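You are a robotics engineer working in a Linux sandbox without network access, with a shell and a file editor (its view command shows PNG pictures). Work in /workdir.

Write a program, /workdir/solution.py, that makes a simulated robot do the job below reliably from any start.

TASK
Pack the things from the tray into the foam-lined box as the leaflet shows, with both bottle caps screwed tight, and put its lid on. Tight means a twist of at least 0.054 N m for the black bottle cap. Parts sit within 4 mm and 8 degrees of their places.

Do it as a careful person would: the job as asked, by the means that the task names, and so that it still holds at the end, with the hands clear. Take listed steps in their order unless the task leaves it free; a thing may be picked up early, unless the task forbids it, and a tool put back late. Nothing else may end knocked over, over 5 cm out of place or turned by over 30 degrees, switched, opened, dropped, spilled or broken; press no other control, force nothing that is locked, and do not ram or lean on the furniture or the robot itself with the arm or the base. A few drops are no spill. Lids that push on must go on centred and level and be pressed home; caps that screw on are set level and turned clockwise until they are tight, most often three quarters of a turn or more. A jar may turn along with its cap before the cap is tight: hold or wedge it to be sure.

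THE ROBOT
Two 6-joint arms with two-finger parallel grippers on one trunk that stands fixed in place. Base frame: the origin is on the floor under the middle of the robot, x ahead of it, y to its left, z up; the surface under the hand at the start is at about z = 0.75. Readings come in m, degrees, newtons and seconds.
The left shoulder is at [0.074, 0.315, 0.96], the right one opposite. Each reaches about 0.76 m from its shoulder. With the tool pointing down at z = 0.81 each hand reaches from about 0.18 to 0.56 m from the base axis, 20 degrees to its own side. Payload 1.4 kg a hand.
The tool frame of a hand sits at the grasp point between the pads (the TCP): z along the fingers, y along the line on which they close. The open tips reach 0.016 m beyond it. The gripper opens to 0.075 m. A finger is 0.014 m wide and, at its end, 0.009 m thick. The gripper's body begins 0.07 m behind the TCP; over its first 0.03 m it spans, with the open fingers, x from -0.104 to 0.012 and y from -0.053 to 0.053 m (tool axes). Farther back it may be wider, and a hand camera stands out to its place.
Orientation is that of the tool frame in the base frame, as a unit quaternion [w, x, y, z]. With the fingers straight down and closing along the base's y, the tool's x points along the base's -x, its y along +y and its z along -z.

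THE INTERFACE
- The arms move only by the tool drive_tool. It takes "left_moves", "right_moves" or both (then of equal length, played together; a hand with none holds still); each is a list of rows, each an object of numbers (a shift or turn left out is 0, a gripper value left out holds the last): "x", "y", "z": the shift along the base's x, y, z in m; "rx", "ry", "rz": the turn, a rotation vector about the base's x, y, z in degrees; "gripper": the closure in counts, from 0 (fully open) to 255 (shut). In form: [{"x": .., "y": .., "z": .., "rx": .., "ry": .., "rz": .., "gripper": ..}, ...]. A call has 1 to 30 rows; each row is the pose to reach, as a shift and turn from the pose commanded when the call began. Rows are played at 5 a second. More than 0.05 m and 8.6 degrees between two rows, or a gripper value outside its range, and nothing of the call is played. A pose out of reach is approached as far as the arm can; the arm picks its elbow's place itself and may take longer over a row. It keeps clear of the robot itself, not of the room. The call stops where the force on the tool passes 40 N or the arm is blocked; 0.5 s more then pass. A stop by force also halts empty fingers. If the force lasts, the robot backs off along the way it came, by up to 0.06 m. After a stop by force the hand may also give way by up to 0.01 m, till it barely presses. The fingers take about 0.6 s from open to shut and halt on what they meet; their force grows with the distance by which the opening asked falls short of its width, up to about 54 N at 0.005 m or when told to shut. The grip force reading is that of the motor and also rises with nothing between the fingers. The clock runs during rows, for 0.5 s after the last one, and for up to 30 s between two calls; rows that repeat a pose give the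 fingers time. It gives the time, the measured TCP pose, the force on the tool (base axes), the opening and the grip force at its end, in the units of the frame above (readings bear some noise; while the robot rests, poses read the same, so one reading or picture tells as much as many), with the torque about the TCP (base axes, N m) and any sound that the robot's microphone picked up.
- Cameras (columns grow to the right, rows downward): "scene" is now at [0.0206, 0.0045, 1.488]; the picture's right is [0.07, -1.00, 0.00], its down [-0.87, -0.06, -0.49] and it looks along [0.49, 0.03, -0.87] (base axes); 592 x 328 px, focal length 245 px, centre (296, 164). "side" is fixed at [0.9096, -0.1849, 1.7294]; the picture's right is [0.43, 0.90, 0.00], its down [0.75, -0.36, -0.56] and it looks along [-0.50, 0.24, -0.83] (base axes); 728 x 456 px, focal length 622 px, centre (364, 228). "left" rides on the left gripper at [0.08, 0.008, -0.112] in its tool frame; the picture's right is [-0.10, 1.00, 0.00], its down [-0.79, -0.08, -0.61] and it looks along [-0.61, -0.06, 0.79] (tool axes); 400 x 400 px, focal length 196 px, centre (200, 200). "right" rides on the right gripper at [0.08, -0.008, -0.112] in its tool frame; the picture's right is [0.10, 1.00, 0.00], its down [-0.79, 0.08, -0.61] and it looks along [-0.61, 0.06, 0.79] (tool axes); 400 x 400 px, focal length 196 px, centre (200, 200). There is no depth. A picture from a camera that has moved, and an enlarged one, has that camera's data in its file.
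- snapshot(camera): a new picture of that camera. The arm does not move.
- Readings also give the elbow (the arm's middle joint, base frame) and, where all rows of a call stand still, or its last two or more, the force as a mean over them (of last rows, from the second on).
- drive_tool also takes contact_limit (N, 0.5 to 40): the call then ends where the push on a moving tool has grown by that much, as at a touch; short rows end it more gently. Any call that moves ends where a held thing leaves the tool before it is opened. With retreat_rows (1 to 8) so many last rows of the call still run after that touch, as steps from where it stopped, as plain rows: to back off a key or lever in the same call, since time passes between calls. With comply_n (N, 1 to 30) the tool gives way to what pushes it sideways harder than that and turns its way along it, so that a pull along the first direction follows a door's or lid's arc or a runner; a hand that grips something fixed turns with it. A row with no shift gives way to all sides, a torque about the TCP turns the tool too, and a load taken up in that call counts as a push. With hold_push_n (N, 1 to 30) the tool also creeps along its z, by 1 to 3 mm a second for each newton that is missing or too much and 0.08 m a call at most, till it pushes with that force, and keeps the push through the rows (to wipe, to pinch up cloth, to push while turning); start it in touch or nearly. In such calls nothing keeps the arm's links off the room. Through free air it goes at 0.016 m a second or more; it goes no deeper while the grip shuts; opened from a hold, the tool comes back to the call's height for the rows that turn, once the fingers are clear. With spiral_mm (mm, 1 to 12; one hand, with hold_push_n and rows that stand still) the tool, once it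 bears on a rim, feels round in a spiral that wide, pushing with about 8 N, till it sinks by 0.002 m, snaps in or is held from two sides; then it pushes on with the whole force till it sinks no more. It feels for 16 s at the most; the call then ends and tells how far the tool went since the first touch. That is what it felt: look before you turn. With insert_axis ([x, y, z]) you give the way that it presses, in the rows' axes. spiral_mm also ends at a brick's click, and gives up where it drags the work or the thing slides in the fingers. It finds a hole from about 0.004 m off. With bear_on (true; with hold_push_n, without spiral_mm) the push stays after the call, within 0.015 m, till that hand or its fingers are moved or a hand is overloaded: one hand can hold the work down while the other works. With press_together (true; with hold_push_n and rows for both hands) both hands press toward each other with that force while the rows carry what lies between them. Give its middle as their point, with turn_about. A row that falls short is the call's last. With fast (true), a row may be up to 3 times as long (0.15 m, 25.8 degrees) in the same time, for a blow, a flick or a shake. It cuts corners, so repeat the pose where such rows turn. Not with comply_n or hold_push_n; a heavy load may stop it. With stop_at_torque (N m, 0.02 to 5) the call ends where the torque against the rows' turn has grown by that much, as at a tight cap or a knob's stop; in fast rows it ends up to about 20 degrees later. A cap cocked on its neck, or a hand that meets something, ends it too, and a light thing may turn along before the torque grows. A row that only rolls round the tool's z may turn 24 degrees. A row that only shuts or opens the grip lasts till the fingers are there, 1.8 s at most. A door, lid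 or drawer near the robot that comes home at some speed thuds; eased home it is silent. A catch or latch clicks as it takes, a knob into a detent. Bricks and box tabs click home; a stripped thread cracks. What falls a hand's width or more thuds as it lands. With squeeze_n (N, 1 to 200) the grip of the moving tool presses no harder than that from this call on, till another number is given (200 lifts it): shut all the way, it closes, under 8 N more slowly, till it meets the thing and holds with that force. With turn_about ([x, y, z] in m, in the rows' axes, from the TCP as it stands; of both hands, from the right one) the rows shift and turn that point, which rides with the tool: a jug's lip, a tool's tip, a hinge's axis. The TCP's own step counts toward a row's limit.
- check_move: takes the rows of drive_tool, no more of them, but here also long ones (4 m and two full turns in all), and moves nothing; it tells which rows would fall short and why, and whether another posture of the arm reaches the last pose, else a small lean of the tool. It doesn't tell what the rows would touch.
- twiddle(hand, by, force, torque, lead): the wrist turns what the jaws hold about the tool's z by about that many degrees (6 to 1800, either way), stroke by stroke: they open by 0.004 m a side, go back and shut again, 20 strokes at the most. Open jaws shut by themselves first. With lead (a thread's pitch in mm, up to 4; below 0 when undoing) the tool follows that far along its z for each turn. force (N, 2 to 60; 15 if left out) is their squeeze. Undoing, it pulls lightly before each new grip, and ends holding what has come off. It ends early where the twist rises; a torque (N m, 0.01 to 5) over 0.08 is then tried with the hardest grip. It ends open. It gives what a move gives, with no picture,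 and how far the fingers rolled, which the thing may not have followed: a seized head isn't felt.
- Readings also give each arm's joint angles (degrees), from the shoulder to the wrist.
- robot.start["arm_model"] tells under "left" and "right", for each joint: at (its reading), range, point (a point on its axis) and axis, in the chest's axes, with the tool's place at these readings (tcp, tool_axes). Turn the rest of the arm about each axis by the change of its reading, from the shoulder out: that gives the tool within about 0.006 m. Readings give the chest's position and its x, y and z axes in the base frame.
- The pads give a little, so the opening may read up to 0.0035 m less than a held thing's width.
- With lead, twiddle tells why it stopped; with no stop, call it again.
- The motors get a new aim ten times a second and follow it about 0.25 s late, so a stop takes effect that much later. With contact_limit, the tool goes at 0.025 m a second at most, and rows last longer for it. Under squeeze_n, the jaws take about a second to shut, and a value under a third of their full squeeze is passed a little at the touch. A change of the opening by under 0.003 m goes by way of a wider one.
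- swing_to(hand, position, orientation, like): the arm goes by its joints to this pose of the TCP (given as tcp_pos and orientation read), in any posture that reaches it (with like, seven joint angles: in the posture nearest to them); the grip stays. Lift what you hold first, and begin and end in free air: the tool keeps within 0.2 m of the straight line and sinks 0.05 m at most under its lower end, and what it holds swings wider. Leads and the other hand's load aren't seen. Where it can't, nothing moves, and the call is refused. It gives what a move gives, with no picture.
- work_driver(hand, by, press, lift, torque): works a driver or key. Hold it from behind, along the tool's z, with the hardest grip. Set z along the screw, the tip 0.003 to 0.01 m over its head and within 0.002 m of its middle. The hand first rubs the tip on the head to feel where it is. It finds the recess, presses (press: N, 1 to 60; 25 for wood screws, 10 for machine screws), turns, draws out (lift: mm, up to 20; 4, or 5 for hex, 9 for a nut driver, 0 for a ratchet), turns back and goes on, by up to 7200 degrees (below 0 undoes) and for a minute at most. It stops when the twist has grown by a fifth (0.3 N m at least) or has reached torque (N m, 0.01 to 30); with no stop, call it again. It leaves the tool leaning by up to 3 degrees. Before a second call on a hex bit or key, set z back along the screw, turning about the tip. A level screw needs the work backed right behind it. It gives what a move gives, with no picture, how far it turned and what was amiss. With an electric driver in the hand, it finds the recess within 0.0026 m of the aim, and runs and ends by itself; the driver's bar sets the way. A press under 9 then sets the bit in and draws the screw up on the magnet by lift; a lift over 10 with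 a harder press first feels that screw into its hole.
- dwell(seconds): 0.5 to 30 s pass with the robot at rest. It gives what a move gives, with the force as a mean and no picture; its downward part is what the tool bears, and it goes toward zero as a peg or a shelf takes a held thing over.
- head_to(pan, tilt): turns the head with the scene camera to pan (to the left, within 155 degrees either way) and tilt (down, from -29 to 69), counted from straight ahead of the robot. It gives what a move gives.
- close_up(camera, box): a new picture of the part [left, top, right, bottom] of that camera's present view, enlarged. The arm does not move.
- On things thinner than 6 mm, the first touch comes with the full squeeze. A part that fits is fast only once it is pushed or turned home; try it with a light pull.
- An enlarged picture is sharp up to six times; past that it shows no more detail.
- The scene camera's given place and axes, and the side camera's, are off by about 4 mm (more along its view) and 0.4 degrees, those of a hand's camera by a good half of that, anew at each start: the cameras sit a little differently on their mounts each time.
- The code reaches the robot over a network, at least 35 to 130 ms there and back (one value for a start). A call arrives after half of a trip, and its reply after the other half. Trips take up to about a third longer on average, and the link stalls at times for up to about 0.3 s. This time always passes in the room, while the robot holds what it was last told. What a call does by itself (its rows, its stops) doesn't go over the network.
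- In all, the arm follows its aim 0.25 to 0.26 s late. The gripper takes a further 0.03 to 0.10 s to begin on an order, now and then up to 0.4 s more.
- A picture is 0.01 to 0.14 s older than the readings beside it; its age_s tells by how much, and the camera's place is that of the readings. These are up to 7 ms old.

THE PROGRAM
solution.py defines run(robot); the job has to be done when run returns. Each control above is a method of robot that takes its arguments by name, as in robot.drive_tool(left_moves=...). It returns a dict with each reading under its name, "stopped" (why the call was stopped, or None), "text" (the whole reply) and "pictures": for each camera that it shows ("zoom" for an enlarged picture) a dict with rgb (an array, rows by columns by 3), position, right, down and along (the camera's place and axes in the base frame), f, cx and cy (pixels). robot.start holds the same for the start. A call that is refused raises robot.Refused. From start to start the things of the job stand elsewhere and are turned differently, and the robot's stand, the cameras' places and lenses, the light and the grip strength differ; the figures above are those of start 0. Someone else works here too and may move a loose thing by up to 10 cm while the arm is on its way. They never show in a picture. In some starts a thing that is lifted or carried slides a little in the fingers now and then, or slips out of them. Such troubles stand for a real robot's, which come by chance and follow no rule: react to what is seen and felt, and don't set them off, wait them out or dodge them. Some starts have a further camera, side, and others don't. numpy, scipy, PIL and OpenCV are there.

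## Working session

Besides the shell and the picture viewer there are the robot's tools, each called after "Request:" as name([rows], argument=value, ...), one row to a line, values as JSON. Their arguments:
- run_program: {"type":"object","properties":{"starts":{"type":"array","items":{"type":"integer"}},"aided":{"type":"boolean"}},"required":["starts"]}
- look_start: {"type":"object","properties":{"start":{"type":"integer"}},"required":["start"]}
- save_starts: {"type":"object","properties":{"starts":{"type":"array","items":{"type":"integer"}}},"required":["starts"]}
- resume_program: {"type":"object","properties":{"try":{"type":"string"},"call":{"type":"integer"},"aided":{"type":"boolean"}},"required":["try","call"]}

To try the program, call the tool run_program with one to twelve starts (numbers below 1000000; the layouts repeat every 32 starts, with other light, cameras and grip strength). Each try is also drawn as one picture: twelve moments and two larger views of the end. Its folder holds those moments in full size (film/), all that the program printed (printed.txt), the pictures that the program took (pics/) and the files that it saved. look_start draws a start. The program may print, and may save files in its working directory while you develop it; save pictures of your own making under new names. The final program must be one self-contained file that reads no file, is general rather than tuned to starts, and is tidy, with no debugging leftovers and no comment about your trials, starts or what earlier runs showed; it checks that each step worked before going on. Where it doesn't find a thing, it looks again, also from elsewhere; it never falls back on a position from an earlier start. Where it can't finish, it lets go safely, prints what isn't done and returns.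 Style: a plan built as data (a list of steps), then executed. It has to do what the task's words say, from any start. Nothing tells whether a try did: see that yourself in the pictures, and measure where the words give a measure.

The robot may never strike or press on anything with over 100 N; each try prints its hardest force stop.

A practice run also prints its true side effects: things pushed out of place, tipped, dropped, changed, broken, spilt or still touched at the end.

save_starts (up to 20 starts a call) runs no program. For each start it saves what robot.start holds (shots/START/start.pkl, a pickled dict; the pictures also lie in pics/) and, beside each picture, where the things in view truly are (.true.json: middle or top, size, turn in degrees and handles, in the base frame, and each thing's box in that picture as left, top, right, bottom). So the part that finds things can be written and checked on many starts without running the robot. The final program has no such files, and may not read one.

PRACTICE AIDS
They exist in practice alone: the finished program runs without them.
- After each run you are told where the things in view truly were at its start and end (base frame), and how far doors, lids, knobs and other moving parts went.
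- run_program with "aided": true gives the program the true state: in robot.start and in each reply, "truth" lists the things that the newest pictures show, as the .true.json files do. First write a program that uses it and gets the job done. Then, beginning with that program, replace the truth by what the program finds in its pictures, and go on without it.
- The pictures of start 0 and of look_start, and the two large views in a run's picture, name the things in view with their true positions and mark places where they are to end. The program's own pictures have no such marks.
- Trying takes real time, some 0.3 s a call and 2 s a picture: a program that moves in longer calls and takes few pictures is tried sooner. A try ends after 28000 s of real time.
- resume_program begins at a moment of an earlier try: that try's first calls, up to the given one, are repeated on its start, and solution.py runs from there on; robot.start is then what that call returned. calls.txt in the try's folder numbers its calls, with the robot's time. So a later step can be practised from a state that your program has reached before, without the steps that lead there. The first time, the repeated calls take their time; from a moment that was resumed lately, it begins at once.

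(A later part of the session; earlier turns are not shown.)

```bash
cd /workdir; ls; wc -l src/*.py; ls runs | tail -20; cat src/10_geo.py src/20_shape.py
```

```text
__pycache__
build.py
dev.py
harness.py
k0.py
kit.py
lib.py
mont.py
o1.txt
o2.txt
pics
pnp.pkl
rr.py
runs
sets.pkl
sf.py
shots
solution.py
src
start0
sub.py
t1.py
t10.py
t11.py
t12.py
t13.py
t14.py
t15.py
t16.py
t17.py
t18.py
t2.py
t3.py
t4.py
t5.py
t6.py
t7.py
t8.py
t9.py
truth.py
v
v008.pkl
vis0.py
  160 src/10_geo.py
   99 src/20_shape.py
   84 src/30_cat.py
  228 src/40_see.py
   38 src/45_room.py
   83 src/50_arm.py
  185 src/55_move.py
  191 src/60_plan.py
  153 src/70_job.py
  247 src/75_work.py
 1468 total
002_start1
004_start7
005_start7
006_start1
006_start6
006_start7
007_start12
007_start21
008_start12
009_start12
009_start17
009_start4
010_start17
010_start4
011_start17
012_start17
013_start17
014_start17
"""Packs the travel kit as its leaflet shows and closes the box.

The cameras find the box, the tray, the lid and every part by fitting shape models to
edges in the pictures. Each arm is first calibrated against the box. A planner picks
grasps, and resting places where a part has to change hands or be stood up.
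Lengths are in metres and angles in radians, unless a name or a comment says otherwise.
"""
import itertools
from dataclasses import dataclass, field
from functools import cache

import cv2
import numpy as np
from scipy.ndimage import maximum_filter
from scipy.spatial import ConvexHull
from scipy.spatial.transform import Rotation

MM = 1e-3
DEG = np.pi / 180
X, Y, Z = 0, 1, 2
TABLE_Z = 0.75


class Trouble(Exception):
    """A step did not work."""


# ---------------------------------------------------------------- poses (4 x 4 matrices)

def turn(axis, angle):
    """Turn about one axis; an array of angles gives an array of poses."""
    angle = np.asarray(angle, float)
    pose = np.zeros(angle.shape + (4, 4))
    i, j = (axis + 1) % 3, (axis + 2) % 3
    pose[..., axis, axis] = pose[..., 3, 3] = 1
    pose[..., i, i] = pose[..., j, j] = np.cos(angle)
    pose[..., j, i] = np.sin(angle)
    pose[..., i, j] = -np.sin(angle)
    return pose


def shift(x=0.0, y=0.0, z=0.0):
    """Translation; arrays give an array of poses."""
    point = np.stack(np.broadcast_arrays(x, y, z), -1)
    pose = np.tile(np.eye(4), point.shape[:-1] + (1, 1))
    pose[..., :3, 3] = point
    return pose


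def to_pose(step):
    """Pose from a rotation vector and a translation."""
    pose = shift(*step[3:])
    pose[:3, :3] = Rotation.from_rotvec(step[:3]).as_matrix()
    return pose


def to_step(pose):
    """Rotation vector and translation of a pose."""
    return np.concatenate([Rotation.from_matrix(pose[..., :3, :3]).as_rotvec(), pose[..., :3, 3]], -1)


def inverse(pose):
    return np.linalg.inv(pose)


def apply(pose, points):
    return np.asarray(points) @ np.swapaxes(pose[..., :3, :3], -1, -2) + pose[..., None, :3, 3]


def standing(x, y, z, yaw):
    return shift(x, y, z) @ turn(Z, yaw)


def yaw_of(pose):
    return np.arctan2(pose[..., 1, 0], pose[..., 0, 0])


def gap(a, b):
    """Distance and angle between two poses."""
    step = to_step(inverse(a) @ b)
    return np.linalg.norm(step[3:]), np.linalg.norm(step[:3])


def blend(a, b, part):
    """The pose that lies the given part of the way from a to b."""
    return a @ to_pose(to_step(inverse(a) @ b) * part)


def unit(vectors):
    vectors = np.asarray(vectors, float)
    return vectors / np.maximum(np.linalg.norm(vectors, axis=-1, keepdims=True), 1e-12)


def spread(turns_deg, shifts_mm):
    """How unsure a pose is: a matrix whose columns are steps of one standard deviation, in its own axes."""
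    return np.diag(np.r_[np.broadcast_to(turns_deg, 3) * DEG, np.broadcast_to(shifts_mm, 3) * MM] + 1e-7)


def lever(pose):
    """Takes small steps from the axes of a pose into the axes in which that pose is given."""
    axes = pose[:3, :3]
    return np.block([[axes, np.zeros((3, 3))], [np.cross(pose[:3, 3], axes.T).T, axes]])


# ---------------------------------------------------------------- kinematics

SHOULDER = {'left': shift(0.06, 0.3, 0.96), 'right': shift(0.06, -0.3, 0.96)}
POINT_DOWN = turn(Y, np.pi)
JOINT_AXES = (Z, Y, Y, Y, X, Z)
LINKS = (shift(0.02), shift(z=0.264), shift(0.245, 0, 0.06), shift(z=-0.074), shift(),
         shift(-0.044, 0, -0.1663) @ POINT_DOWN)
JOINT_LOW = np.array([-148, -88, -88, -178, -88, -118]) * DEG
JOINT_HIGH = np.array([148, 118, 85, -2, 88, 118]) * DEG


def link_frames(joints):
    """The frame behind each joint and, last, the tool; all in the shoulder's frame."""
    frames, pose = [], np.eye(4)
    for i, (axis, link) in enumerate(zip(JOINT_AXES, LINKS)):
        frames.append(pose @ turn(axis, joints[..., i]))
        pose = frames[-1] @ link
    return frames + [pose]


def forward(joints):
    return link_frames(joints)[-1]


def backward(tool):
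    """Joint angles for tool poses in the shoulder's frame; NaN where out of reach."""
    hand = tool @ inverse(LINKS[5])
    wrist = hand[..., :3, 3]
    swing = np.arctan2(wrist[..., 1], wrist[..., 0])
    m = turn(Z, -swing) @ hand
    pitch = np.arctan2(m[..., 0, 2], m[..., 2, 2])
    out = np.hypot(wrist[..., 0], wrist[..., 1]) - 0.02 + 0.074 * np.sin(pitch)
    up = wrist[..., 2] + 0.074 * np.cos(pitch)
    upper, fore = 0.264, np.hypot(0.245, 0.06)
    cosine = (out ** 2 + up ** 2 - upper ** 2 - fore ** 2) / (2 * upper * fore)
    bend = np.where(abs(cosine) <= 1, np.arccos(np.clip(cosine, -1, 1)), np.nan)
    lift = np.arctan2(out, up) - np.arctan2(fore * np.sin(bend), upper + fore * np.cos(bend))
    elbow = bend - np.arctan2(0.245, 0.06)
    return np.stack([swing, lift, elbow, pitch - lift - elbow, -np.arcsin(np.clip(m[..., 1, 2], -1, 1)),
                     np.arctan2(m[..., 1, 0], m[..., 1, 1])], -1)


def weight_torques(joints):
    """Torque of the arm's own weight about each joint."""
    frames = link_frames(joints)
    at = [frame[..., :3, 3] for frame in frames]
    hand = (frames[6] @ [-0.04, 0, -0.09, 1])[..., :3]
    masses = [(1.3, (at[1] + at[2]) / 2), (1.0, (at[2] + at[3]) / 2), (0.4, (at[3] + at[4]) / 2), (0.35, at[4]),
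              (0.6, hand)]
    torques = []
    for i, axis in enumerate(JOINT_AXES):
        lever = sum(mass * (place - at[i]) for mass, place in masses[max(i - 1, 0):])
        torques.append((np.cross(lever, [0, 0, -9.81]) * frames[i][..., :3, axis]).sum(-1))
    return np.stack(torques, -1)


# ---------------------------------------------------------------- shapes (given in mm)

class Solid:
    """A convex body: the hull of some corners, grown by a rounding radius."""

    def __init__(self, corners, radius=0.0):
        self.corners = np.asarray(corners, float) * MM
        self.radius = radius * MM
        self.hull = ConvexHull(self.corners)
        self.planes = np.unique(self.hull.equations.round(6), axis=0)
        self.middle = (self.corners.min(0) + self.corners.max(0)) / 2
        self.half = np.ptp(self.corners, axis=0) / 2 + self.radius
        self.reach = np.linalg.norm(self.corners - self.middle, axis=1).max() + self.radius

    def edges(self):
        """Each edge as its two ends, the normals of its two faces and the radius."""
        faces, normals = self.hull.simplices, self.hull.equations[:, :3]
        for i, neighbours in enumerate(self.hull.neighbors):
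            for j in neighbours[neighbours > i]:
                if normals[i] @ normals[j] < 0.9999:
                    a, b = self.corners[np.intersect1d(faces[i], faces[j])]
                    yield a, b, normals[i], normals[j], self.radius

    def hides(self, points, eye, margin):
        """Which of the sight lines from the points to the eye pass through the body."""
        sight = eye - points
        depth = points @ self.planes[:, :3].T + self.planes[:, 3] - margin - self.radius * (1 if margin > 0 else 0.55)
        rate = sight @ self.planes[:, :3].T
        crossing = -depth / np.where(abs(rate) < 1e-12, 1e-12, rate)
        enter = np.where(rate <= -1e-12, crossing, 0).max(1)
        leave = np.where(rate > -1e-12, crossing, 1).min(1)
        return np.maximum(enter, 0) < np.minimum(leave, 1)


def block(width, depth, bottom, top, x=0.0, y=0.0, radius=0.0):
    return Solid([(x + i * (width / 2 - radius), y + j * (depth / 2 - radius), z)
                  for i in (-1, 1) for j in (-1, 1) for z in (bottom + radius, top - radius)], radius)


def oblong(width, depth, z, x=0.0, y=0.0):
    return [(x + i * width / 2, y + j * depth / 2, z) for i, j in ((-1, -1), (1, -1), (1, 1), (-1, 1))]


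def ring(diameter, z, x=0.0, y=0.0, sides=24):
    return [(x + diameter / 2 * np.cos(a), y + diameter / 2 * np.sin(a), z)
            for a in (np.arange(sides) + 0.5) * 2 * np.pi / sides]


def drum(diameter, bottom, top, radius=0.0):
    return Solid(ring(diameter - 2 * radius, bottom + radius) + ring(diameter - 2 * radius, top - radius), radius)


def outline(corners):
    """The edges of a closed line drawn on a flat face, anticlockwise as seen from outside."""
    corners = np.asarray(corners, float) * MM
    normal = unit(np.cross(corners[1] - corners[0], corners[2] - corners[1]))
    return [(a, b, normal, normal, 0.0) for a, b in zip(corners, np.roll(corners, -1, 0))]


def labels(width, bottom, top, depth):
    """The outlines of a label on the front face and of one on the back face."""
    return [edge for side in (-1, 1)
            for edge in outline([(-side * x, side * depth / 2, z)
                                 for x, z, _ in oblong(width, top - bottom, 0, y=(top + bottom) / 2)])]


class Shape:
    """The solids of a thing, with points along its marks and, if bare, along the solids' own edges."""

    def __init__(self, solids, marks=(), spacing=2.0, bare=True):
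        self.solids = solids
        rows = []
        for a, b, first, second, radius in [*marks, *(edge for solid in solids if bare for edge in solid.edges())]:
            length = np.linalg.norm(b - a)
            count = max(1, int(length / (spacing * MM)))
            for part in (np.arange(count) + 0.5) / count:
                rows.append(np.r_[a + part * (b - a), (b - a) / length, first, second, radius])
        rows = np.array(rows)
        self.points, self.along, self.first, self.second, self.radius = np.split(rows, [3, 6, 9, 12], 1)
        self.low = np.min([solid.corners.min(0) - solid.radius for solid in solids], 0)
        self.high = np.max([solid.corners.max(0) + solid.radius for solid in solids], 0)
        self.middle = (self.low + self.high) / 2
        self.size = self.high - self.low
        self.corners = np.array(list(itertools.product(*zip(self.low, self.high))))

    def contour(self, eye):
        """The edge points that face an eye (in the shape's frame), and which of them are on the outline."""
        sight = unit(eye - self.points)
        first, second = (self.first * sight).sum(1), (self.second * sight).sum(1)
        rim = (first > 0) != (second > 0)
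        bend = (self.first * self.second).sum(1)
        crease = (np.minimum(first, second) > 0.12) & ((bend < 0.7) | (bend > 0.9999))
        outward = self.first + self.second
        across = unit(np.cross(self.along, sight))
        across *= np.sign((across * outward).sum(1))[:, None]
        points = self.points + self.radius * np.where(rim[:, None], across, unit(outward))
        return points, np.flatnonzero(rim | crease), rim
```

```bash
cd /workdir; cat src/30_cat.py src/40_see.py
```

```text
# ---------------------------------------------------------------- the kit

FOAM_TOP, POCKET_FLOOR, BOX_TOP = 30, 10, 90
POCKETS = {  # middle and size in the box's frame; round ones have no depth
    'left battery': (-77, 61, 105, 25), 'soap': (0, 61, 36, 22), 'right battery': (77, 61, 105, 25),
    'adaptor': (-98, 5, 62, 32), 'heater': (-33, 5, 52, 29), 'charger': (15.5, 5, 29, 29),
    'white reel': (58, 5, 40, 20), 'red reel': (107, 5, 40, 20),
    'plasters': (-105, -55, 42, 20), 'white tube': (-58, -55, 24, 0), 'brown bottle': (-18, -55, 26, 26),
    'teal bottle': (18, -55, 26, 26), 'green tube': (56, -55, 24, 0), 'cotton buds': (90, -55, 20, 28),
    'thread': (119, -55, 22, 22)}


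@cache
def box_shape(filled=(), spacing=4.0):
    edges = outline(oblong(276, 196, BOX_TOP)) + outline(oblong(270, 190, BOX_TOP))
    for name, (x, y, width, depth) in POCKETS.items():
        edges += outline(oblong(18, 8, FOAM_TOP + 0.3, x, y + (depth or width) / 2 + 7))
        if name not in filled:
            edges += outline(oblong(width, depth, FOAM_TOP, x, y) if depth else ring(width, FOAM_TOP, x, y, 16))
    walls = [block(276, 3, 0, BOX_TOP, y=y) for y in (-96.5, 96.5)]
    walls += [block(3, 196, 0, BOX_TOP, x=x) for x in (-136.5, 136.5)]
    return Shape(walls + [block(270, 190, 0, FOAM_TOP)], edges, spacing, bare=False)


def rounded(width, depth, z, radius):
    return [(x + radius * np.cos(a), y + radius * np.sin(a), z)
            for k, (x, y, _) in enumerate(oblong(width - 2 * radius, depth - 2 * radius, z))
            for a in np.linspace(k - 2, k - 1, 4) * np.pi / 2]


TRAY = Shape([block(340, 300, 0, 4)] + [block(340, 5, 0, 11, y=y) for y in (-147.5, 147.5)]
             + [block(5, 300, 0, 11, x=x) for x in (-167.5, 167.5)], outline(rounded(340, 300, 10, 14)), 6, bare=False)
LID = Shape([block(285, 205, 0, 28), block(44, 14, 24, 46, radius=3)], outline(oblong(72, 26, 29)), 4)
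BOX = Shape([block(276, 196, 0, BOX_TOP)])


def bottle():
    return Shape([block(24, 24, 0, 52, radius=2.8), drum(14, 51, 63, 0.7)],
                 outline(ring(10.3, 63)) + labels(16.2, 25.3, 45.6, 24))


def plug(width, depth, height, radius, marks=()):
    prongs = [block(1.4, 6.3, height - 1, height + 16, x=x) for x in (-6.4, 6.4)]
    return Shape([block(width, depth, 0, height, radius=radius)] + prongs, marks)


def reel():
    flanges = [block(38, 18, z, z + 5, radius=1.6) for z in (0, 49)]
    plugs = [block(13.6, 8, 52, 60, x=x, radius=1) for x in (-9, 9)]
    return Shape(flanges + [block(35, 15, 0, 54, radius=3)] + plugs)


def tube():
    crimp = [(x * 1.5, y * 0.065, z) for x, y, z in ring(20, 76)]
    return Shape([drum(21.7, 0, 17), Solid(ring(21.7, 17) + crimp)])


def carton(width, depth, height):
    return Shape([block(width, depth, 0, height)])


SLITS = [edge for k in range(4) for edge in labels(28.4, 22.1 + 6.3 * k, 24.2 + 6.3 * k, 27)]
SHAPES = {
    'teal bottle': bottle(), 'brown bottle': bottle(), 'cap': Shape([drum(20, 0, 13, 0.7)]),
    'soap': carton(34, 20, 56), 'battery': Shape([block(103, 23, 0, 66, radius=2.3)], labels(66.4, 24.5, 61.2, 23)),
    'charger': plug(27, 27, 40, 2.6), 'heater': plug(50, 27, 56, 7, SLITS), 'adaptor': plug(60, 30, 46, 2.7),
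    'red reel': reel(), 'white reel': reel(), 'green tube': tube(), 'white tube': tube(),
    'thread': carton(20, 20, 46), 'cotton buds': carton(18, 26, 72), 'plasters': carton(40, 18, 50), 'lid': LID}


WIDEST = 0.075


@cache
def hand_solids(opening_mm):
    """The fingers and the body of a hand, in the tool's frame."""
    steps = [(16.3, 4.7, -7, 9), (4.7, -10.5, -31.5, 11), (-10.5, -33, -50, 18.5), (-33, -48, -79, 23)]
    fingers = [block(8 - back, thick, upper, lower, (8 + back) / 2, side * (opening_mm + thick) / 2)
               for lower, upper, back, thick in steps for side in (-1, 1)]
    roots = block(116, opening_mm + 48, -70, -48, x=-46)
    return fingers + [roots, block(116, 108, -105, -68, x=-46), block(70, 70, -200, -105, x=-44),
                      block(100, 40, -138, -108, x=50)]


# ---------------------------------------------------------------- pictures and model fitting

def camera_pose(picture):
    pose = shift(*picture['position'])
    pose[:3, :3] = Rotation.from_matrix(np.c_[picture['right'], picture['down'], picture['along']]).as_matrix()
    return pose


class View:
    """A picture with its camera's pose, and what of the robot stands in its way."""

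    def __init__(self, picture, pose=None, blockers=()):
        self.rgb = np.asarray(picture['rgb'], np.uint8)
        self.focal = float(picture['f'])
        self.centre = np.array([picture['cx'], picture['cy']], float) - 0.5
        self.pose = camera_pose(picture) if pose is None else pose
        self.blockers = list(blockers)
        self.contrast = 8 * np.log(cv2.GaussianBlur(self.rgb.astype(np.float32), (0, 0), 0.6) + 50)

    def project(self, points):
        local = apply(inverse(self.pose), points)
        return local[..., :2] / np.maximum(local[..., 2:], 1e-3) * self.focal + self.centre

    def sees(self, points, blockers=(), margin=1 * MM):
        """Which points lie in the picture and are not behind a (pose, solids) blocker."""
        pixels = self.project(points)
        seen = (pixels > 3).all(1) & (pixels < np.array(self.rgb.shape[1::-1]) - 4).all(1)
        for pose, solids in [*self.blockers, *blockers]:
            if seen.any():
                local = apply(inverse(pose), np.vstack([points[seen], self.pose[:3, 3]]))
                seen[seen] = ~hidden(local[:-1], local[-1], solids, margin)
        return seen

    def edge_peaks(self, pixels, normals, reach):
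        """Offsets and strengths of the edges that cross short lines through the pixels."""
        offsets = np.arange(-reach - 1, reach + 1.01, 0.5)
        lines = pixels[:, None] + offsets[:, None] * normals[:, None]
        sideways = (normals[:, ::-1] * [1, -1])[:, None] * (1.0 if self.focal < 500 else 2.0)
        profile = sum(sample(self.contrast, lines + k * sideways, cv2.INTER_CUBIC) for k in (-1, 0, 1)) / 3
        slope = np.linalg.norm(profile[:, 2:] - profile[:, :-2], axis=2)
        before, here, after = slope[:, :-2], slope[:, 1:-1], slope[:, 2:]
        place = offsets[2:-2] + 0.25 * (before - after) / np.minimum(before - 2 * here + after, -1e-6)
        peak = (here > before) & (here >= after)
        return np.where(peak, place, 0), np.where(peak, here ** 2 / (here ** 2 + 0.15), 0)


def sample(image, pixels, how=cv2.INTER_LINEAR):
    pixels = np.clip(pixels, -10, 30000).astype(np.float32)
    return cv2.remap(image, pixels[..., 0], pixels[..., 1], how, borderMode=cv2.BORDER_REPLICATE)


def hidden(points, eye, solids, margin):
    sight = unit(points - eye)
    result = np.zeros(len(points), bool)
    for solid in solids:
        offset = solid.middle - eye
        near = offset @ offset - (sight @ offset) ** 2 < (solid.reach + abs(margin)) ** 2
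        if near.any():
            result[near] |= solid.hides(points[near], eye, margin)
    return result


def visible_edges(shape, pose, view, blockers=()):
    """The edge points of a shape that a view shows, with their directions (both in its frame) and worth."""
    eye = (inverse(pose) @ view.pose)[:3, 3]
    points, index, rim = shape.contour(eye)
    index = index[view.sees(apply(pose, points[index]), blockers)]
    index = index[~hidden(points[index], eye, shape.solids, -0.3 * MM)]
    sharp = rim[index] | (shape.radius[index, 0] < 1 * MM)
    return points[index], shape.along[index], np.where(sharp, 1.0, 0.3)


def edge_geometry(points, along, pose, view):
    """Pixels and picture normals of edge points, and how a small step of the pose moves them along those."""
    relative = inverse(view.pose) @ pose
    local, direction = apply(relative, points), along @ relative[:3, :3].T
    flat = local[:, :2] / local[:, 2:]
    normals = unit(direction[:, :2] - flat * direction[:, 2:])[:, ::-1] * [-1, 1]
    by_shift = view.focal / local[:, 2:] * np.c_[normals, -(normals * flat).sum(1)] @ relative[:3, :3]
    return flat * view.focal + view.centre, normals, np.c_[np.cross(points, by_shift), by_shift]


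@dataclass
class Fit:
    pose: np.ndarray
    support: float      # the share of the edge points in view that lie on an edge of the picture
    count: int          # how many edge points were in view
    information: np.ndarray


def pixels_per_metre(shape, pose, view):
    return view.focal / np.linalg.norm(apply(pose, shape.middle)[0] - view.pose[:3, 3])


def refine(shape, start, views, sigma, slack, blockers=(), expected=None, grain=0.1 * MM):
    """Moves a shape onto the nearest edges in the views, sought within some slack at first and a grain at last.

    The pose is held to the expected one (the start, if none is given) by the standard deviations sigma.
    """
    pose, expected = start, start if expected is None else expected
    scales = [pixels_per_metre(shape, start, view) for view in views]
    edges = [visible_edges(shape, pose, view, blockers) for view in views]
    if not any(len(worth) for _, _, worth in edges):
        return Fit(start, 0.0, 0, np.zeros((6, 6)))
    finest, prior = max(grain, 0.6 / max(scales)), inverse(sigma @ sigma.T)
    for width in [*np.geomspace(max(slack, finest), finest, 2 + int(2.5 * np.log(max(slack / finest, 1)))), finest]:
        rows = [match_edges(*edge, pose, view, max(width * scale, 0.6))
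                for edge, view, scale in zip(edges, views, scales) if len(edge[0])]
        slopes, offsets, strengths, worth = (np.concatenate(column) for column in zip(*rows))
        strain, change = to_step(inverse(expected) @ pose), np.zeros(6)
        for _ in range(3):
            weights = worth * strengths / (1 + (offsets - slopes @ change) ** 2) ** 2 / 4
            information = slopes.T * weights @ slopes
            change = np.linalg.solve(information + prior, slopes.T * weights @ offsets - prior @ strain)
        pose = pose @ to_pose(change)
    support = np.average(strengths * np.exp(-(offsets - slopes @ change) ** 2 / 8), weights=worth)
    return Fit(pose, support, len(worth), information)


def match_edges(points, along, worth, pose, view, width):
    """For each edge point the likeliest edge within about width pixels, in units of that width."""
    pixels, normals, slopes = edge_geometry(points, along, pose, view)
    offsets, strengths = view.edge_peaks(pixels, normals, int(2 * width + 1.5))
    best = np.arange(len(pixels)), (strengths * np.exp(-offsets ** 2 / (2 * (width + 0.5) ** 2))).argmax(1)
    return slopes / width, offsets[best] / width, strengths[best], worth


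def fit(shape, expected, views, sigma, blockers=(), grain=0.1 * MM, tries=3):
    """The pose that suits the views best, of those that lie within a few sigma of the expected one."""
    bins, rows = 49, []
    for view in views:
        points, along, worth = visible_edges(shape, expected, view, blockers)
        if len(points):
            pick = slice(None, None, 1 + len(points) * len(views) // 300)
            pixels, normals, slopes = edge_geometry(points[pick], along[pick], expected, view)
            reach = int(np.clip(3 * np.linalg.norm(slopes @ sigma, axis=1).max(), 6, 120))
            offsets, strengths = view.edge_peaks(pixels, normals, reach)
            cell, profiles = 2 * reach / (bins - 1), np.zeros((len(pixels), bins), np.float32)
            cells = np.rint(offsets.clip(-reach, reach) / cell).astype(int) + bins // 2
            np.maximum.at(profiles, (np.arange(len(pixels))[:, None], cells), strengths * worth[pick, None])
            rows.append((slopes @ sigma / cell, profiles))
    if not rows:
        return Fit(expected, 0.0, 0, np.zeros((6, 6)))
    slopes, profiles = (np.concatenate(column) for column in zip(*rows))
    random = np.random.default_rng(0)
    steps = 1.2 * random.standard_normal((1500, 6))
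    for blur, jitter in ((1.6, 0.3), (1.0, 0.15), (0.6, 0.0)):
        bumps = np.max([np.roll(profiles, k, 1) * np.exp(-k * k / (2 * blur ** 2)) for k in range(-3, 4)], 0)
        bumps = bumps - 0.5 * bumps.mean(1, keepdims=True)
        index = np.rint(steps @ slopes.T).astype(int).clip(-(bins // 2), bins // 2) + bins // 2
        score = bumps[np.arange(len(bumps)), index].mean(1) - 0.004 * (steps ** 2).sum(1)
        steps = steps[np.argsort(-score)[:100]]
        steps = np.repeat(steps, 10, 0) + jitter * random.standard_normal((1000, 6)) if jitter else steps
    found = []
    while len(steps) and len(found) < tries:
        slack = np.linalg.norm(np.r_[[np.linalg.norm(shape.size) / 2] * 3, 1, 1, 1] * sigma.T) / 8
        found.append(refine(shape, expected @ to_pose(sigma @ steps[0]), views, sigma, slack, blockers, expected, grain))
        steps = steps[np.sqrt((((steps - steps[0]) @ slopes.T) ** 2).mean(1)) > 1.2]
    strains = [np.linalg.solve(sigma, to_step(inverse(expected) @ one.pose)) for one in found]
    return found[np.argmax([one.support - 0.004 * strain @ strain for one, strain in zip(found, strains)])]


def edge_maps(image, blur):
    """How clearly each pixel lies on an edge, for eight directions of the edge's normal."""
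    dx, dy = cv2.Sobel(image, -1, 1, 0) / 8, cv2.Sobel(image, -1, 0, 1) / 8
    xx, xy, yy = (cv2.transform(product, np.ones((1, 3))) for product in (dx * dx, dx * dy, dy * dy))
    angles = np.arange(8) * np.pi / 8
    slopes = [np.sqrt(abs(c * c * xx + 2 * c * s * xy + s * s * yy)) for c, s in zip(np.cos(angles), np.sin(angles))]
    clear = [np.maximum(slopes[k] - slopes[k - 4], 0) for k in range(8)]
    return np.array([cv2.GaussianBlur((edge / (edge + 0.4)).astype(np.float32), (0, 0), blur) for edge in clear])


def direction_bins(normals):
    return np.round(np.arctan2(normals[:, 1], normals[:, 0]) / np.pi * 8).astype(int) % 8


def correlate(maps, layers, cells, reach):
    """Mean of the maps under a pattern of cells, for each shift of the pattern within reach (in x and y)."""
    (nx, ny), total = reach, 0
    for layer, (x, y) in zip(layers, np.round(cells).astype(int)):
        total = total + maps[layer][y - ny:y + ny + 1, x - nx:x + nx + 1]
    return total / len(layers)


def peaks(scores, count, apart):
    """Indices of the highest local maxima."""
    tops = np.argwhere(scores >= maximum_filter(scores, apart, mode='nearest'))
    return tops[np.argsort(-scores[tuple(tops.T)], kind='stable')[:count]]


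def sweep(shape, view, middle, reach, yaws, cell, count):
    """The likeliest poses of an upright shape within reach of a point, judged by its upper edges."""
    upper = np.maximum(shape.first[:, 2], shape.second[:, 2]) > 0.99
    points, along = shape.points[upper], shape.along[upper]
    heights, layer = np.unique(points[:, 2].round(3), return_inverse=True)
    reach = (np.array(reach) / cell).astype(int)
    half = reach + int(np.linalg.norm(points[:, :2], axis=1).max() / cell) + 2
    xs, ys = np.meshgrid(*(middle[i] + np.arange(-half[i], half[i] + 1) * cell for i in (X, Y)))
    planes = [view.project(np.dstack([xs, ys, np.full_like(xs, middle[Z] + height)])) for height in heights]
    maps = np.concatenate([edge_maps(sample(view.contrast, plane), 1.0) for plane in planes])
    scores = []
    for yaw in yaws:
        normals = apply(turn(Z, yaw + np.pi / 2), along)
        cells = apply(turn(Z, yaw), points)[:, :2] / cell + half
        scores.append(correlate(maps, layer * 8 + direction_bins(normals), cells, reach))
    return [standing(middle[X] + (i - reach[X]) * cell, middle[Y] + (j - reach[Y]) * cell, middle[Z], yaws[k])
            for k, j, i in peaks(np.array(scores), count, 5)]


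def align(shape, pose, view, reach, blockers=()):
    """Fits a shape in a view whose camera may point well off: by reach pixels, and rolled."""
    maps = np.pad(edge_maps(view.contrast, 1.2), ((0, 0), (reach, reach), (reach, reach)))
    guesses = []
    for roll, closer in itertools.product((-7, -3.5, 0, 3.5, 7), (-10, 0, 10)):
        relative = shift(z=closer * MM) @ turn(Z, roll * DEG) @ inverse(view.pose) @ pose
        points, along, _ = visible_edges(shape, view.pose @ relative, view, blockers)
        if len(points) < 20:
            continue
        pixels, normals, _ = edge_geometry(points[::2], along[::2], view.pose @ relative, view)
        scores = correlate(maps, direction_bins(normals), pixels + reach, (reach, reach))
        moved = np.array(np.unravel_index(scores.argmax(), scores.shape))[::-1] - reach
        before, after = (unit(np.r_[(pixels.mean(0) + d - view.centre) / view.focal, 1]) for d in (0, moved))
        guesses.append((scores.max(), view.pose @ to_pose(np.r_[np.cross(before, after), 0, 0, 0]) @ relative))
    guesses.sort(key=lambda guess: -guess[0])
    fits = [refine(shape, guess, [view], spread(10, 40), 5 * MM, blockers) for _, guess in guesses[:3]]
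    return max(fits, key=lambda found: found.support, default=Fit(pose, 0.0, 0, np.zeros((6, 6))))
```

```bash
cd /workdir; cat src/45_room.py src/50_arm.py src/55_move.py
```

```text
# ---------------------------------------------------------------- keeping clear of things

@cache
def directions(solid):
    """The distinct directions of a solid's faces and of its edges."""
    def distinct(vectors):
        same = abs(vectors @ vectors.T) > 0.999
        return vectors[~np.tril(same, -1).any(1)]
    return distinct(solid.planes[:, :3]), distinct(unit([b - a for a, b, *_ in solid.edges()]))


def separation(solid, poses, half):
    """The widest gap along any axis between a solid, at each pose, and a block about the origin."""
    faces, edges = (vectors @ np.swapaxes(poses[:, :3, :3], 1, 2) for vectors in directions(solid))
    crossed = np.cross(edges[:, :, None], np.eye(3)).reshape(len(poses), -1, 3)
    axes = unit(np.concatenate([np.broadcast_to(np.eye(3), (len(poses), 3, 3)), faces, crossed + [0, 0, 1e-9]], 1))
    extent = axes @ np.swapaxes(apply(poses, solid.corners), 1, 2)
    return (np.maximum(extent.min(2), -extent.max(2)) - abs(axes) @ half).max(1) - solid.radius


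def clearance(solids, poses, obstacles, enough=0.03):
    """The least distance from solids, at each of the poses, to the bounds of (pose, solids) obstacles."""
    poses = np.asarray(poses).reshape(-1, 4, 4)
    least = np.full(len(poses), enough)
    blocks = [(pose @ shift(*solid.middle), solid.half) for pose, group in obstacles for solid in group]
    if not blocks or not len(poses):
        return least
    into, halves = inverse(np.array([pose for pose, _ in blocks])), np.array([half for _, half in blocks])
    for solid in solids:
        middles = apply(into, apply(poses, solid.middle)[:, 0])
        bounds = np.linalg.norm(np.maximum(abs(middles) - halves[:, None], 0), axis=2) - solid.reach
        for i in np.argsort(bounds.min(1)):
            near = (bounds[i] < least) & (least > 0)
            if near.any():
                least[near] = np.minimum(least[near], separation(solid, into[i] @ poses[near], halves[i]))
    return least


# ---------------------------------------------------------------- the arms

OFFSET, BASE, MOUNT, SAG = slice(0, 6), slice(6, 12), slice(12, 18), slice(18, 24)
USUAL_ERRORS = np.r_[np.zeros(7), -0.7, np.zeros(10), 0, 0.05, 0.09, 0.35, 1.08, 0] * DEG
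ERROR_SIGMA = np.r_[np.array([0.7, 0.7, 1, 4, 3, 4]) * DEG, np.diag(spread(0.4, (15, 6, 6))), np.diag(spread(0.25, 2.5)),
                    np.array([0.01, 0.04, 0.06, 0.25, 0.25, 0.1]) * DEG]
PICTURE_SIGMA = spread(0.08, 0.4)
PLAY = np.array([0.095, 0.045, 0.025, 0.025, 0.025, 0.065]) * DEG   # by which a link trails its motor
FRICTION = np.array([0.15, 0.25, 0.25, 0.22, 0.12, 0.18]) * DEG     # by which a motor trails its aim


class ArmModel:
    """Where the tool and its camera truly are at given joint readings."""

    def __init__(self, side, mount):
        self.shoulder, self.mount = SHOULDER[side], mount
        self.errors = USUAL_ERRORS.copy()
        self.covariance = np.diag(ERROR_SIGMA ** 2)
        self.sightings = []

    def tool(self, joints, errors=None):
        errors = self.errors if errors is None else errors
        true = joints + errors[OFFSET] + errors[SAG] * weight_torques(joints)
        return self.shoulder @ to_pose(errors[BASE]) @ forward(true)

    def camera_in_tool(self, errors=None):
        return self.mount @ to_pose((self.errors if errors is None else errors)[MOUNT])

    def joints(self, tool):
        """The readings at which the tool is truly at these poses."""
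        joints = backward(inverse(self.shoulder @ to_pose(self.errors[BASE])) @ tool) - self.errors[OFFSET]
        return joints - self.errors[SAG] * weight_torques(joints)

    def leeway(self, tool):
        """The angle by which the joints stay inside their limits; negative where a pose can't be reached."""
        true = backward(inverse(self.shoulder @ to_pose(self.errors[BASE])) @ tool)
        low, high = true - np.maximum(self.errors[OFFSET], 0), true - np.minimum(self.errors[OFFSET], 0)
        limits = np.minimum(low - JOINT_LOW, JOINT_HIGH - high).min(-1)
        elbow_bent, off_body = (low[..., 2] + 68 * DEG) / 2, low[..., 1] + 32 * DEG
        return np.nan_to_num(np.min([limits, elbow_bent, off_body], 0), nan=-1.0)

    def learn(self, joints, camera, found, landmark):
        """Takes in a fit of a landmark, seen by a camera that was thought to be at the given pose."""
        seen = inverse(camera) @ found.pose
        shake = lever(inverse(seen)) @ PICTURE_SIGMA
        noise = shake @ shake.T + inverse(found.information + inverse(spread(20, 100) ** 2))
        self.sightings.append((joints, seen, np.linalg.cholesky(inverse(noise)).T, landmark))

    def solve(self):
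        """Fits the errors to all sightings and gives each one's misfit, in standard deviations."""
        joints, seen, weights, landmarks = map(np.array, zip(*self.sightings))

        def misfit(errors):
            camera = self.tool(joints, errors) @ self.camera_in_tool(errors)
            return (weights @ to_step(inverse(camera @ seen) @ landmarks)[..., None])[..., 0]

        for step in range(6):
            residual = misfit(self.errors)
            slopes = np.stack([(misfit(self.errors + 1e-6 * e) - residual) / 1e-6 for e in np.eye(24)], -1)
            size = np.sqrt((residual ** 2).mean(1))
            trust = np.repeat(1 / (1 + (size / max(2, 2 * np.median(size))) ** 2) ** 2, 6)
            slopes = slopes.reshape(-1, 24)
            self.covariance = inverse(slopes.T * trust @ slopes + np.diag(ERROR_SIGMA ** -2))
            pull = slopes.T * trust @ residual.ravel() + (self.errors - USUAL_ERRORS) / ERROR_SIGMA ** 2
            self.errors = self.errors - self.covariance @ pull
        return size


def read_pose(reply, side):
    w, x, y, z = reply[side + '_orientation']
    pose = shift(*reply[side + '_tcp_pos'])
    pose[:3, :3] = Rotation.from_quat([x, y, z, w]).as_matrix()
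    return pose


def read_joints(reply, side):
    joints = backward(inverse(SHOULDER[side]) @ read_pose(reply, side))
    if np.isnan(joints).any():
        q, sign = reply[side + '_joint angles'], 1 if side == 'left' else -1
        joints = np.array([-sign * q[0], q[1], q[3] - 90, q[4] - 90, sign * (q[5] - 90), sign * q[6]]) * DEG
    return joints


def attitude(shoulder, x, y, z, lean, sideways, roll):
    """Tool poses at these points, leaning away from the shoulder and to the side, and rolled."""
    bearing = np.arctan2(y - shoulder[1, 3], x - shoulder[0, 3])
    return shift(x, y, z) @ turn(Z, bearing) @ turn(Y, -lean) @ turn(X, sideways) @ turn(Z, roll) @ POINT_DOWN


def subdivide(waypoints, pace=1.0):
    """Joint angles along straight legs between the waypoints, in steps that one row can take."""
    path = []
    for a, b in zip(waypoints, waypoints[1:]):
        steps = np.diff(forward(np.linspace(a, b, 21)), axis=0)
        shifts = np.linalg.norm(steps[:, :3, 3], axis=1).max() / 0.042
        turns = np.linalg.norm(steps[:, :3, :3], axis=(1, 2)).max() / np.sqrt(2) / (7.4 * DEG)
        path += list(np.linspace(a, b, int(20 * max(shifts, turns) / pace) + 2)[1:])


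class Arm:
    """Moves one arm to true poses and takes pictures with its camera."""

    def __init__(self, robot, side):
        self.robot, self.side = robot, side
        self.lens = robot.start['pictures'][side]
        self.model = ArmModel(side, inverse(read_pose(robot.start, side)) @ camera_pose(self.lens))
        self.aim = self.joints = read_joints(robot.start, side)
        self.heading = np.zeros(6)
        self.rest = np.array([55 if side == 'left' else -55, 4, 14, -33, 0, 0]) * DEG
        self.part = self.held = None    # what the hand carries, and its pose in the tool's frame
        self.mishaps = []               # tool poses at which something went wrong
        self.read(robot.start)

    def read(self, reply):
        motors, self.reading = read_joints(reply, self.side), read_pose(reply, self.side)
        self.joints = np.clip(self.joints, motors - PLAY, motors + PLAY)
        self.opening = reply[self.side + '_opening']
        self.force = np.array(reply[self.side + '_ft_force'])
        self.torque = np.array(reply[self.side + '_ft_torque'])
        self.text = reply['text']

    @property
    def tool(self):
        return self.model.tool(self.joints)

    def hand(self):
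        return hand_solids(round(self.opening / MM))

    def send(self, rows, opening=None, **options):
        """Plays rows of shifts and turns; gives the reason if the arm was stopped."""
        rows = [dict(zip(('x', 'y', 'z', 'rx', 'ry', 'rz'), map(float, row))) for row in rows]
        if opening is not None:
            rows[0]['gripper'] = float(np.clip(255 * (1 - opening / WIDEST), 0, 255))
        reply = self.robot.drive_tool(**{self.side + '_moves': rows}, **options)
        self.read(reply)
        return reply['stopped'] or ('out of reach' if 'out of reach' in reply['text'] else None)

    def drive(self, path, opening=None, gain=0.7, **options):
        """Takes the joints through the rows of a path; gives the reason if the arm was stopped.

        Each aim is set ahead by the joints' friction and play. By the gain, what is still missed goes into later aims.
        """
        if np.isnan(path).any():
            raise Trouble(f'the {self.side} arm cannot reach that far')
        for first in range(0, len(path), 26):
            part, headings = np.array(path[first:first + 26]), [self.heading]
            for step in np.diff([self.joints, *part], axis=0):
                headings.append(np.clip(headings[-1] + step / (0.12 * DEG), -1, 1))
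            aims = part + (FRICTION + PLAY) * headings[1:]
            before, poses = forward(self.aim), forward(subdivide([self.aim, *aims], 1.13))
            turns = to_step(poses @ inverse(before))[:, :3] / DEG
            stopped = self.send(np.c_[poses[:, :3, 3] - before[:3, 3], turns], opening, **options)
            if stopped:
                self.aim, self.heading = self.joints, np.zeros(6)
                return stopped
            self.aim, self.heading = aims[-1] + gain * (self.joints - part[-1]), headings[-1]
        return None

    def settle(self, tool, tolerance):
        """Corrects the arm until the tool is at a pose; tells whether it got there."""
        for _ in range(4):
            distance, angle = gap(self.tool, tool)
            if distance + 0.05 * angle < tolerance:
                return True
            self.drive(subdivide([self.joints, self.model.joints(tool)]))
        return gap(self.tool, tool)[0] < 2 * tolerance

    def grip(self, opening, squeeze=200):
        self.send([np.zeros(6)], opening, squeeze_n=squeeze)

    def column(self, tool, height, step=0.02, **options):
        """Goes straight up or down to some height above a tool pose, and at once onto that line."""
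        now = self.tool[2, 3] - tool[2, 3]
        heights = np.linspace(now, height, int(abs(height - now) / step) + 2)[1:]
        path = self.model.joints(self.above(tool, np.r_[heights, height]))
        return self.drive(subdivide([self.joints, *path]), **options)

    def room(self, tools, obstacles, enough=0.03):
        """The clearance of the hand and its load at each of the tool poses."""
        room = clearance(self.hand(), tools, obstacles, enough)
        return np.minimum(room, clearance(self.part.shape.solids, tools @ self.held, obstacles, enough)) if self.part else room

    def above(self, tools, height):
        """The tool poses raised by some height; where that is out of reach, leaning out just enough."""
        tools = shift(z=height) @ tools
        bearing = np.arctan2(*(tools[..., :2, 3] - self.model.shoulder[:2, 3]).T[::-1])
        pivot = shift(*tools[..., :3, 3].T) @ turn(Z, bearing)
        result = tools
        for lean in np.arange(2, 250 * np.max(height), 2) * DEG:
            short = self.model.leeway(result) < 2 * DEG
            if not short.any():
                break
            result = np.where(short[..., None, None], pivot @ turn(Y, -lean) @ inverse(pivot) @ tools, result)
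        return result

    def raised(self, joints, level):
        """Joint angles that lift the tool to some level, if it is lower and that can be reached."""
        tool = self.model.tool(joints)
        tool = self.above(tool, max(level - tool[2, 3], 0))
        return self.model.joints(tool) if self.model.leeway(tool) > 0 else joints

    def travel(self, goal, obstacles, opening=None, margin=0.02):
        """Goes to a tool pose, or to given joint angles, by a way that is clear."""
        start, end = self.joints, goal if goal.ndim == 1 else self.model.joints(goal)
        if np.isnan(end).any():
            raise Trouble('a pose is out of reach')
        ends = self.model.tool(np.array([start, end]))
        tucked = [np.r_[joints[0], self.rest[1:5], joints[5]] for joints in (start, end)]
        ways = [[]]
        for height in (0.89, 0.92, 0.96):
            up, over = self.raised(start, height), self.raised(end, height)
            ways += [[up], [over], [up, over]]
        ways += [[up, tucked[0], over], [up, tucked[1], over], [up, *tucked, over]]
        rooms = self.room(ends, obstacles)
        for slope, way in itertools.product((0.15, 0), ways):
            tools = self.model.tool(subdivide([start, *way, end], 0.4))
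            needed = 0.8 * rooms - 1 * MM + slope * np.linalg.norm(tools[:, None, :3, 3] - ends[:, :3, 3], axis=2)
            if (self.room(tools, obstacles, margin) >= np.minimum(needed.min(1), margin)).all():
                stopped = self.drive(subdivide([start, *way, end, end]), opening)
                if stopped:
                    raise Trouble(f'the {self.side} arm was stopped: {stopped}')
                return
        raise Trouble(f'the {self.side} arm has no clear way')

    def look(self, points=None, border=0.01):
        """A picture from the hand's camera, taken at rest; with points, enlarged to show them and a border."""
        for _ in range(3):
            pose = self.tool @ self.model.camera_in_tool()
            if points is None:
                picture = self.robot.snapshot(camera=self.side)['pictures'][self.side]
            else:
                picture = self.robot.close_up(camera=self.side, box=self.frame(pose, points, border))['pictures']['zoom']
            if gap(self.reading, camera_pose(picture) @ inverse(self.model.mount))[0] < 0.6 * MM:
                break
            self.send([np.zeros(6)])
        return View(picture, pose, [(self.tool, self.hand()[:10])])

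    def frame(self, camera, points, border):
        whole = View(self.lens, camera)
        width = whole.rgb.shape[1]
        pixels = whole.project(points).clip(0, width)
        distance = np.linalg.norm(np.mean(points, 0) - camera[:3, 3])
        size = int(np.clip(np.ptp(pixels, axis=0).max() + 2 * border * whole.focal / distance, width / 5, width))
        left, top = np.clip((pixels.min(0) + pixels.max(0) - size) / 2, 0, width - size).astype(int).tolist()
        return [left, top, left + size, top + size]

    def vantage(self, points, angles, heights, obstacles, margin, leeway, weights=1.0):
        """A tool pose with the given lean, sideways lean and roll from which the points show best."""
        middle = points.mean(0)
        offsets = np.arange(-0.33, 0.331, 0.03)
        x, y, z = (axis.ravel() for axis in np.meshgrid(middle[0] + offsets, middle[1] + offsets, heights))
        tools = attitude(self.model.shoulder, x, y, z, *(np.array(angles) * DEG))
        wrists = apply(tools, (-0.044, 0, -0.1663))[:, 0]
        ahead = np.linalg.norm(wrists[:, :2] - self.model.shoulder[:2, 3], axis=1) > 0.2
        tools = tools[(self.model.leeway(tools) > leeway) & ahead & (np.minimum(x, wrists[:, 0]) > 0.18)]
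        cameras = tools @ self.model.camera_in_tool()
        local = apply(inverse(cameras), points)
        u, v = abs(local[..., 0] / local[..., 2]), local[..., 1] / local[..., 2]
        free = np.min([0.95 - u, v + 0.95, 0.35 - v, u - v - 0.2, local[..., 2]], 0)
        distance = np.linalg.norm(local, axis=2)
        steepness = (cameras[:, None, 2, 3] - points[:, 2]) / distance
        score = (np.clip(free / 0.15, 0, 1) * steepness ** 2 / np.sqrt(distance) * weights).sum(1)
        best = np.argsort(-score)[:200]
        clear = best[(score[best] > 0) & (self.room(tools[best], obstacles, margin) >= margin)]
        return tools[clear[0]] if len(clear) else None
```

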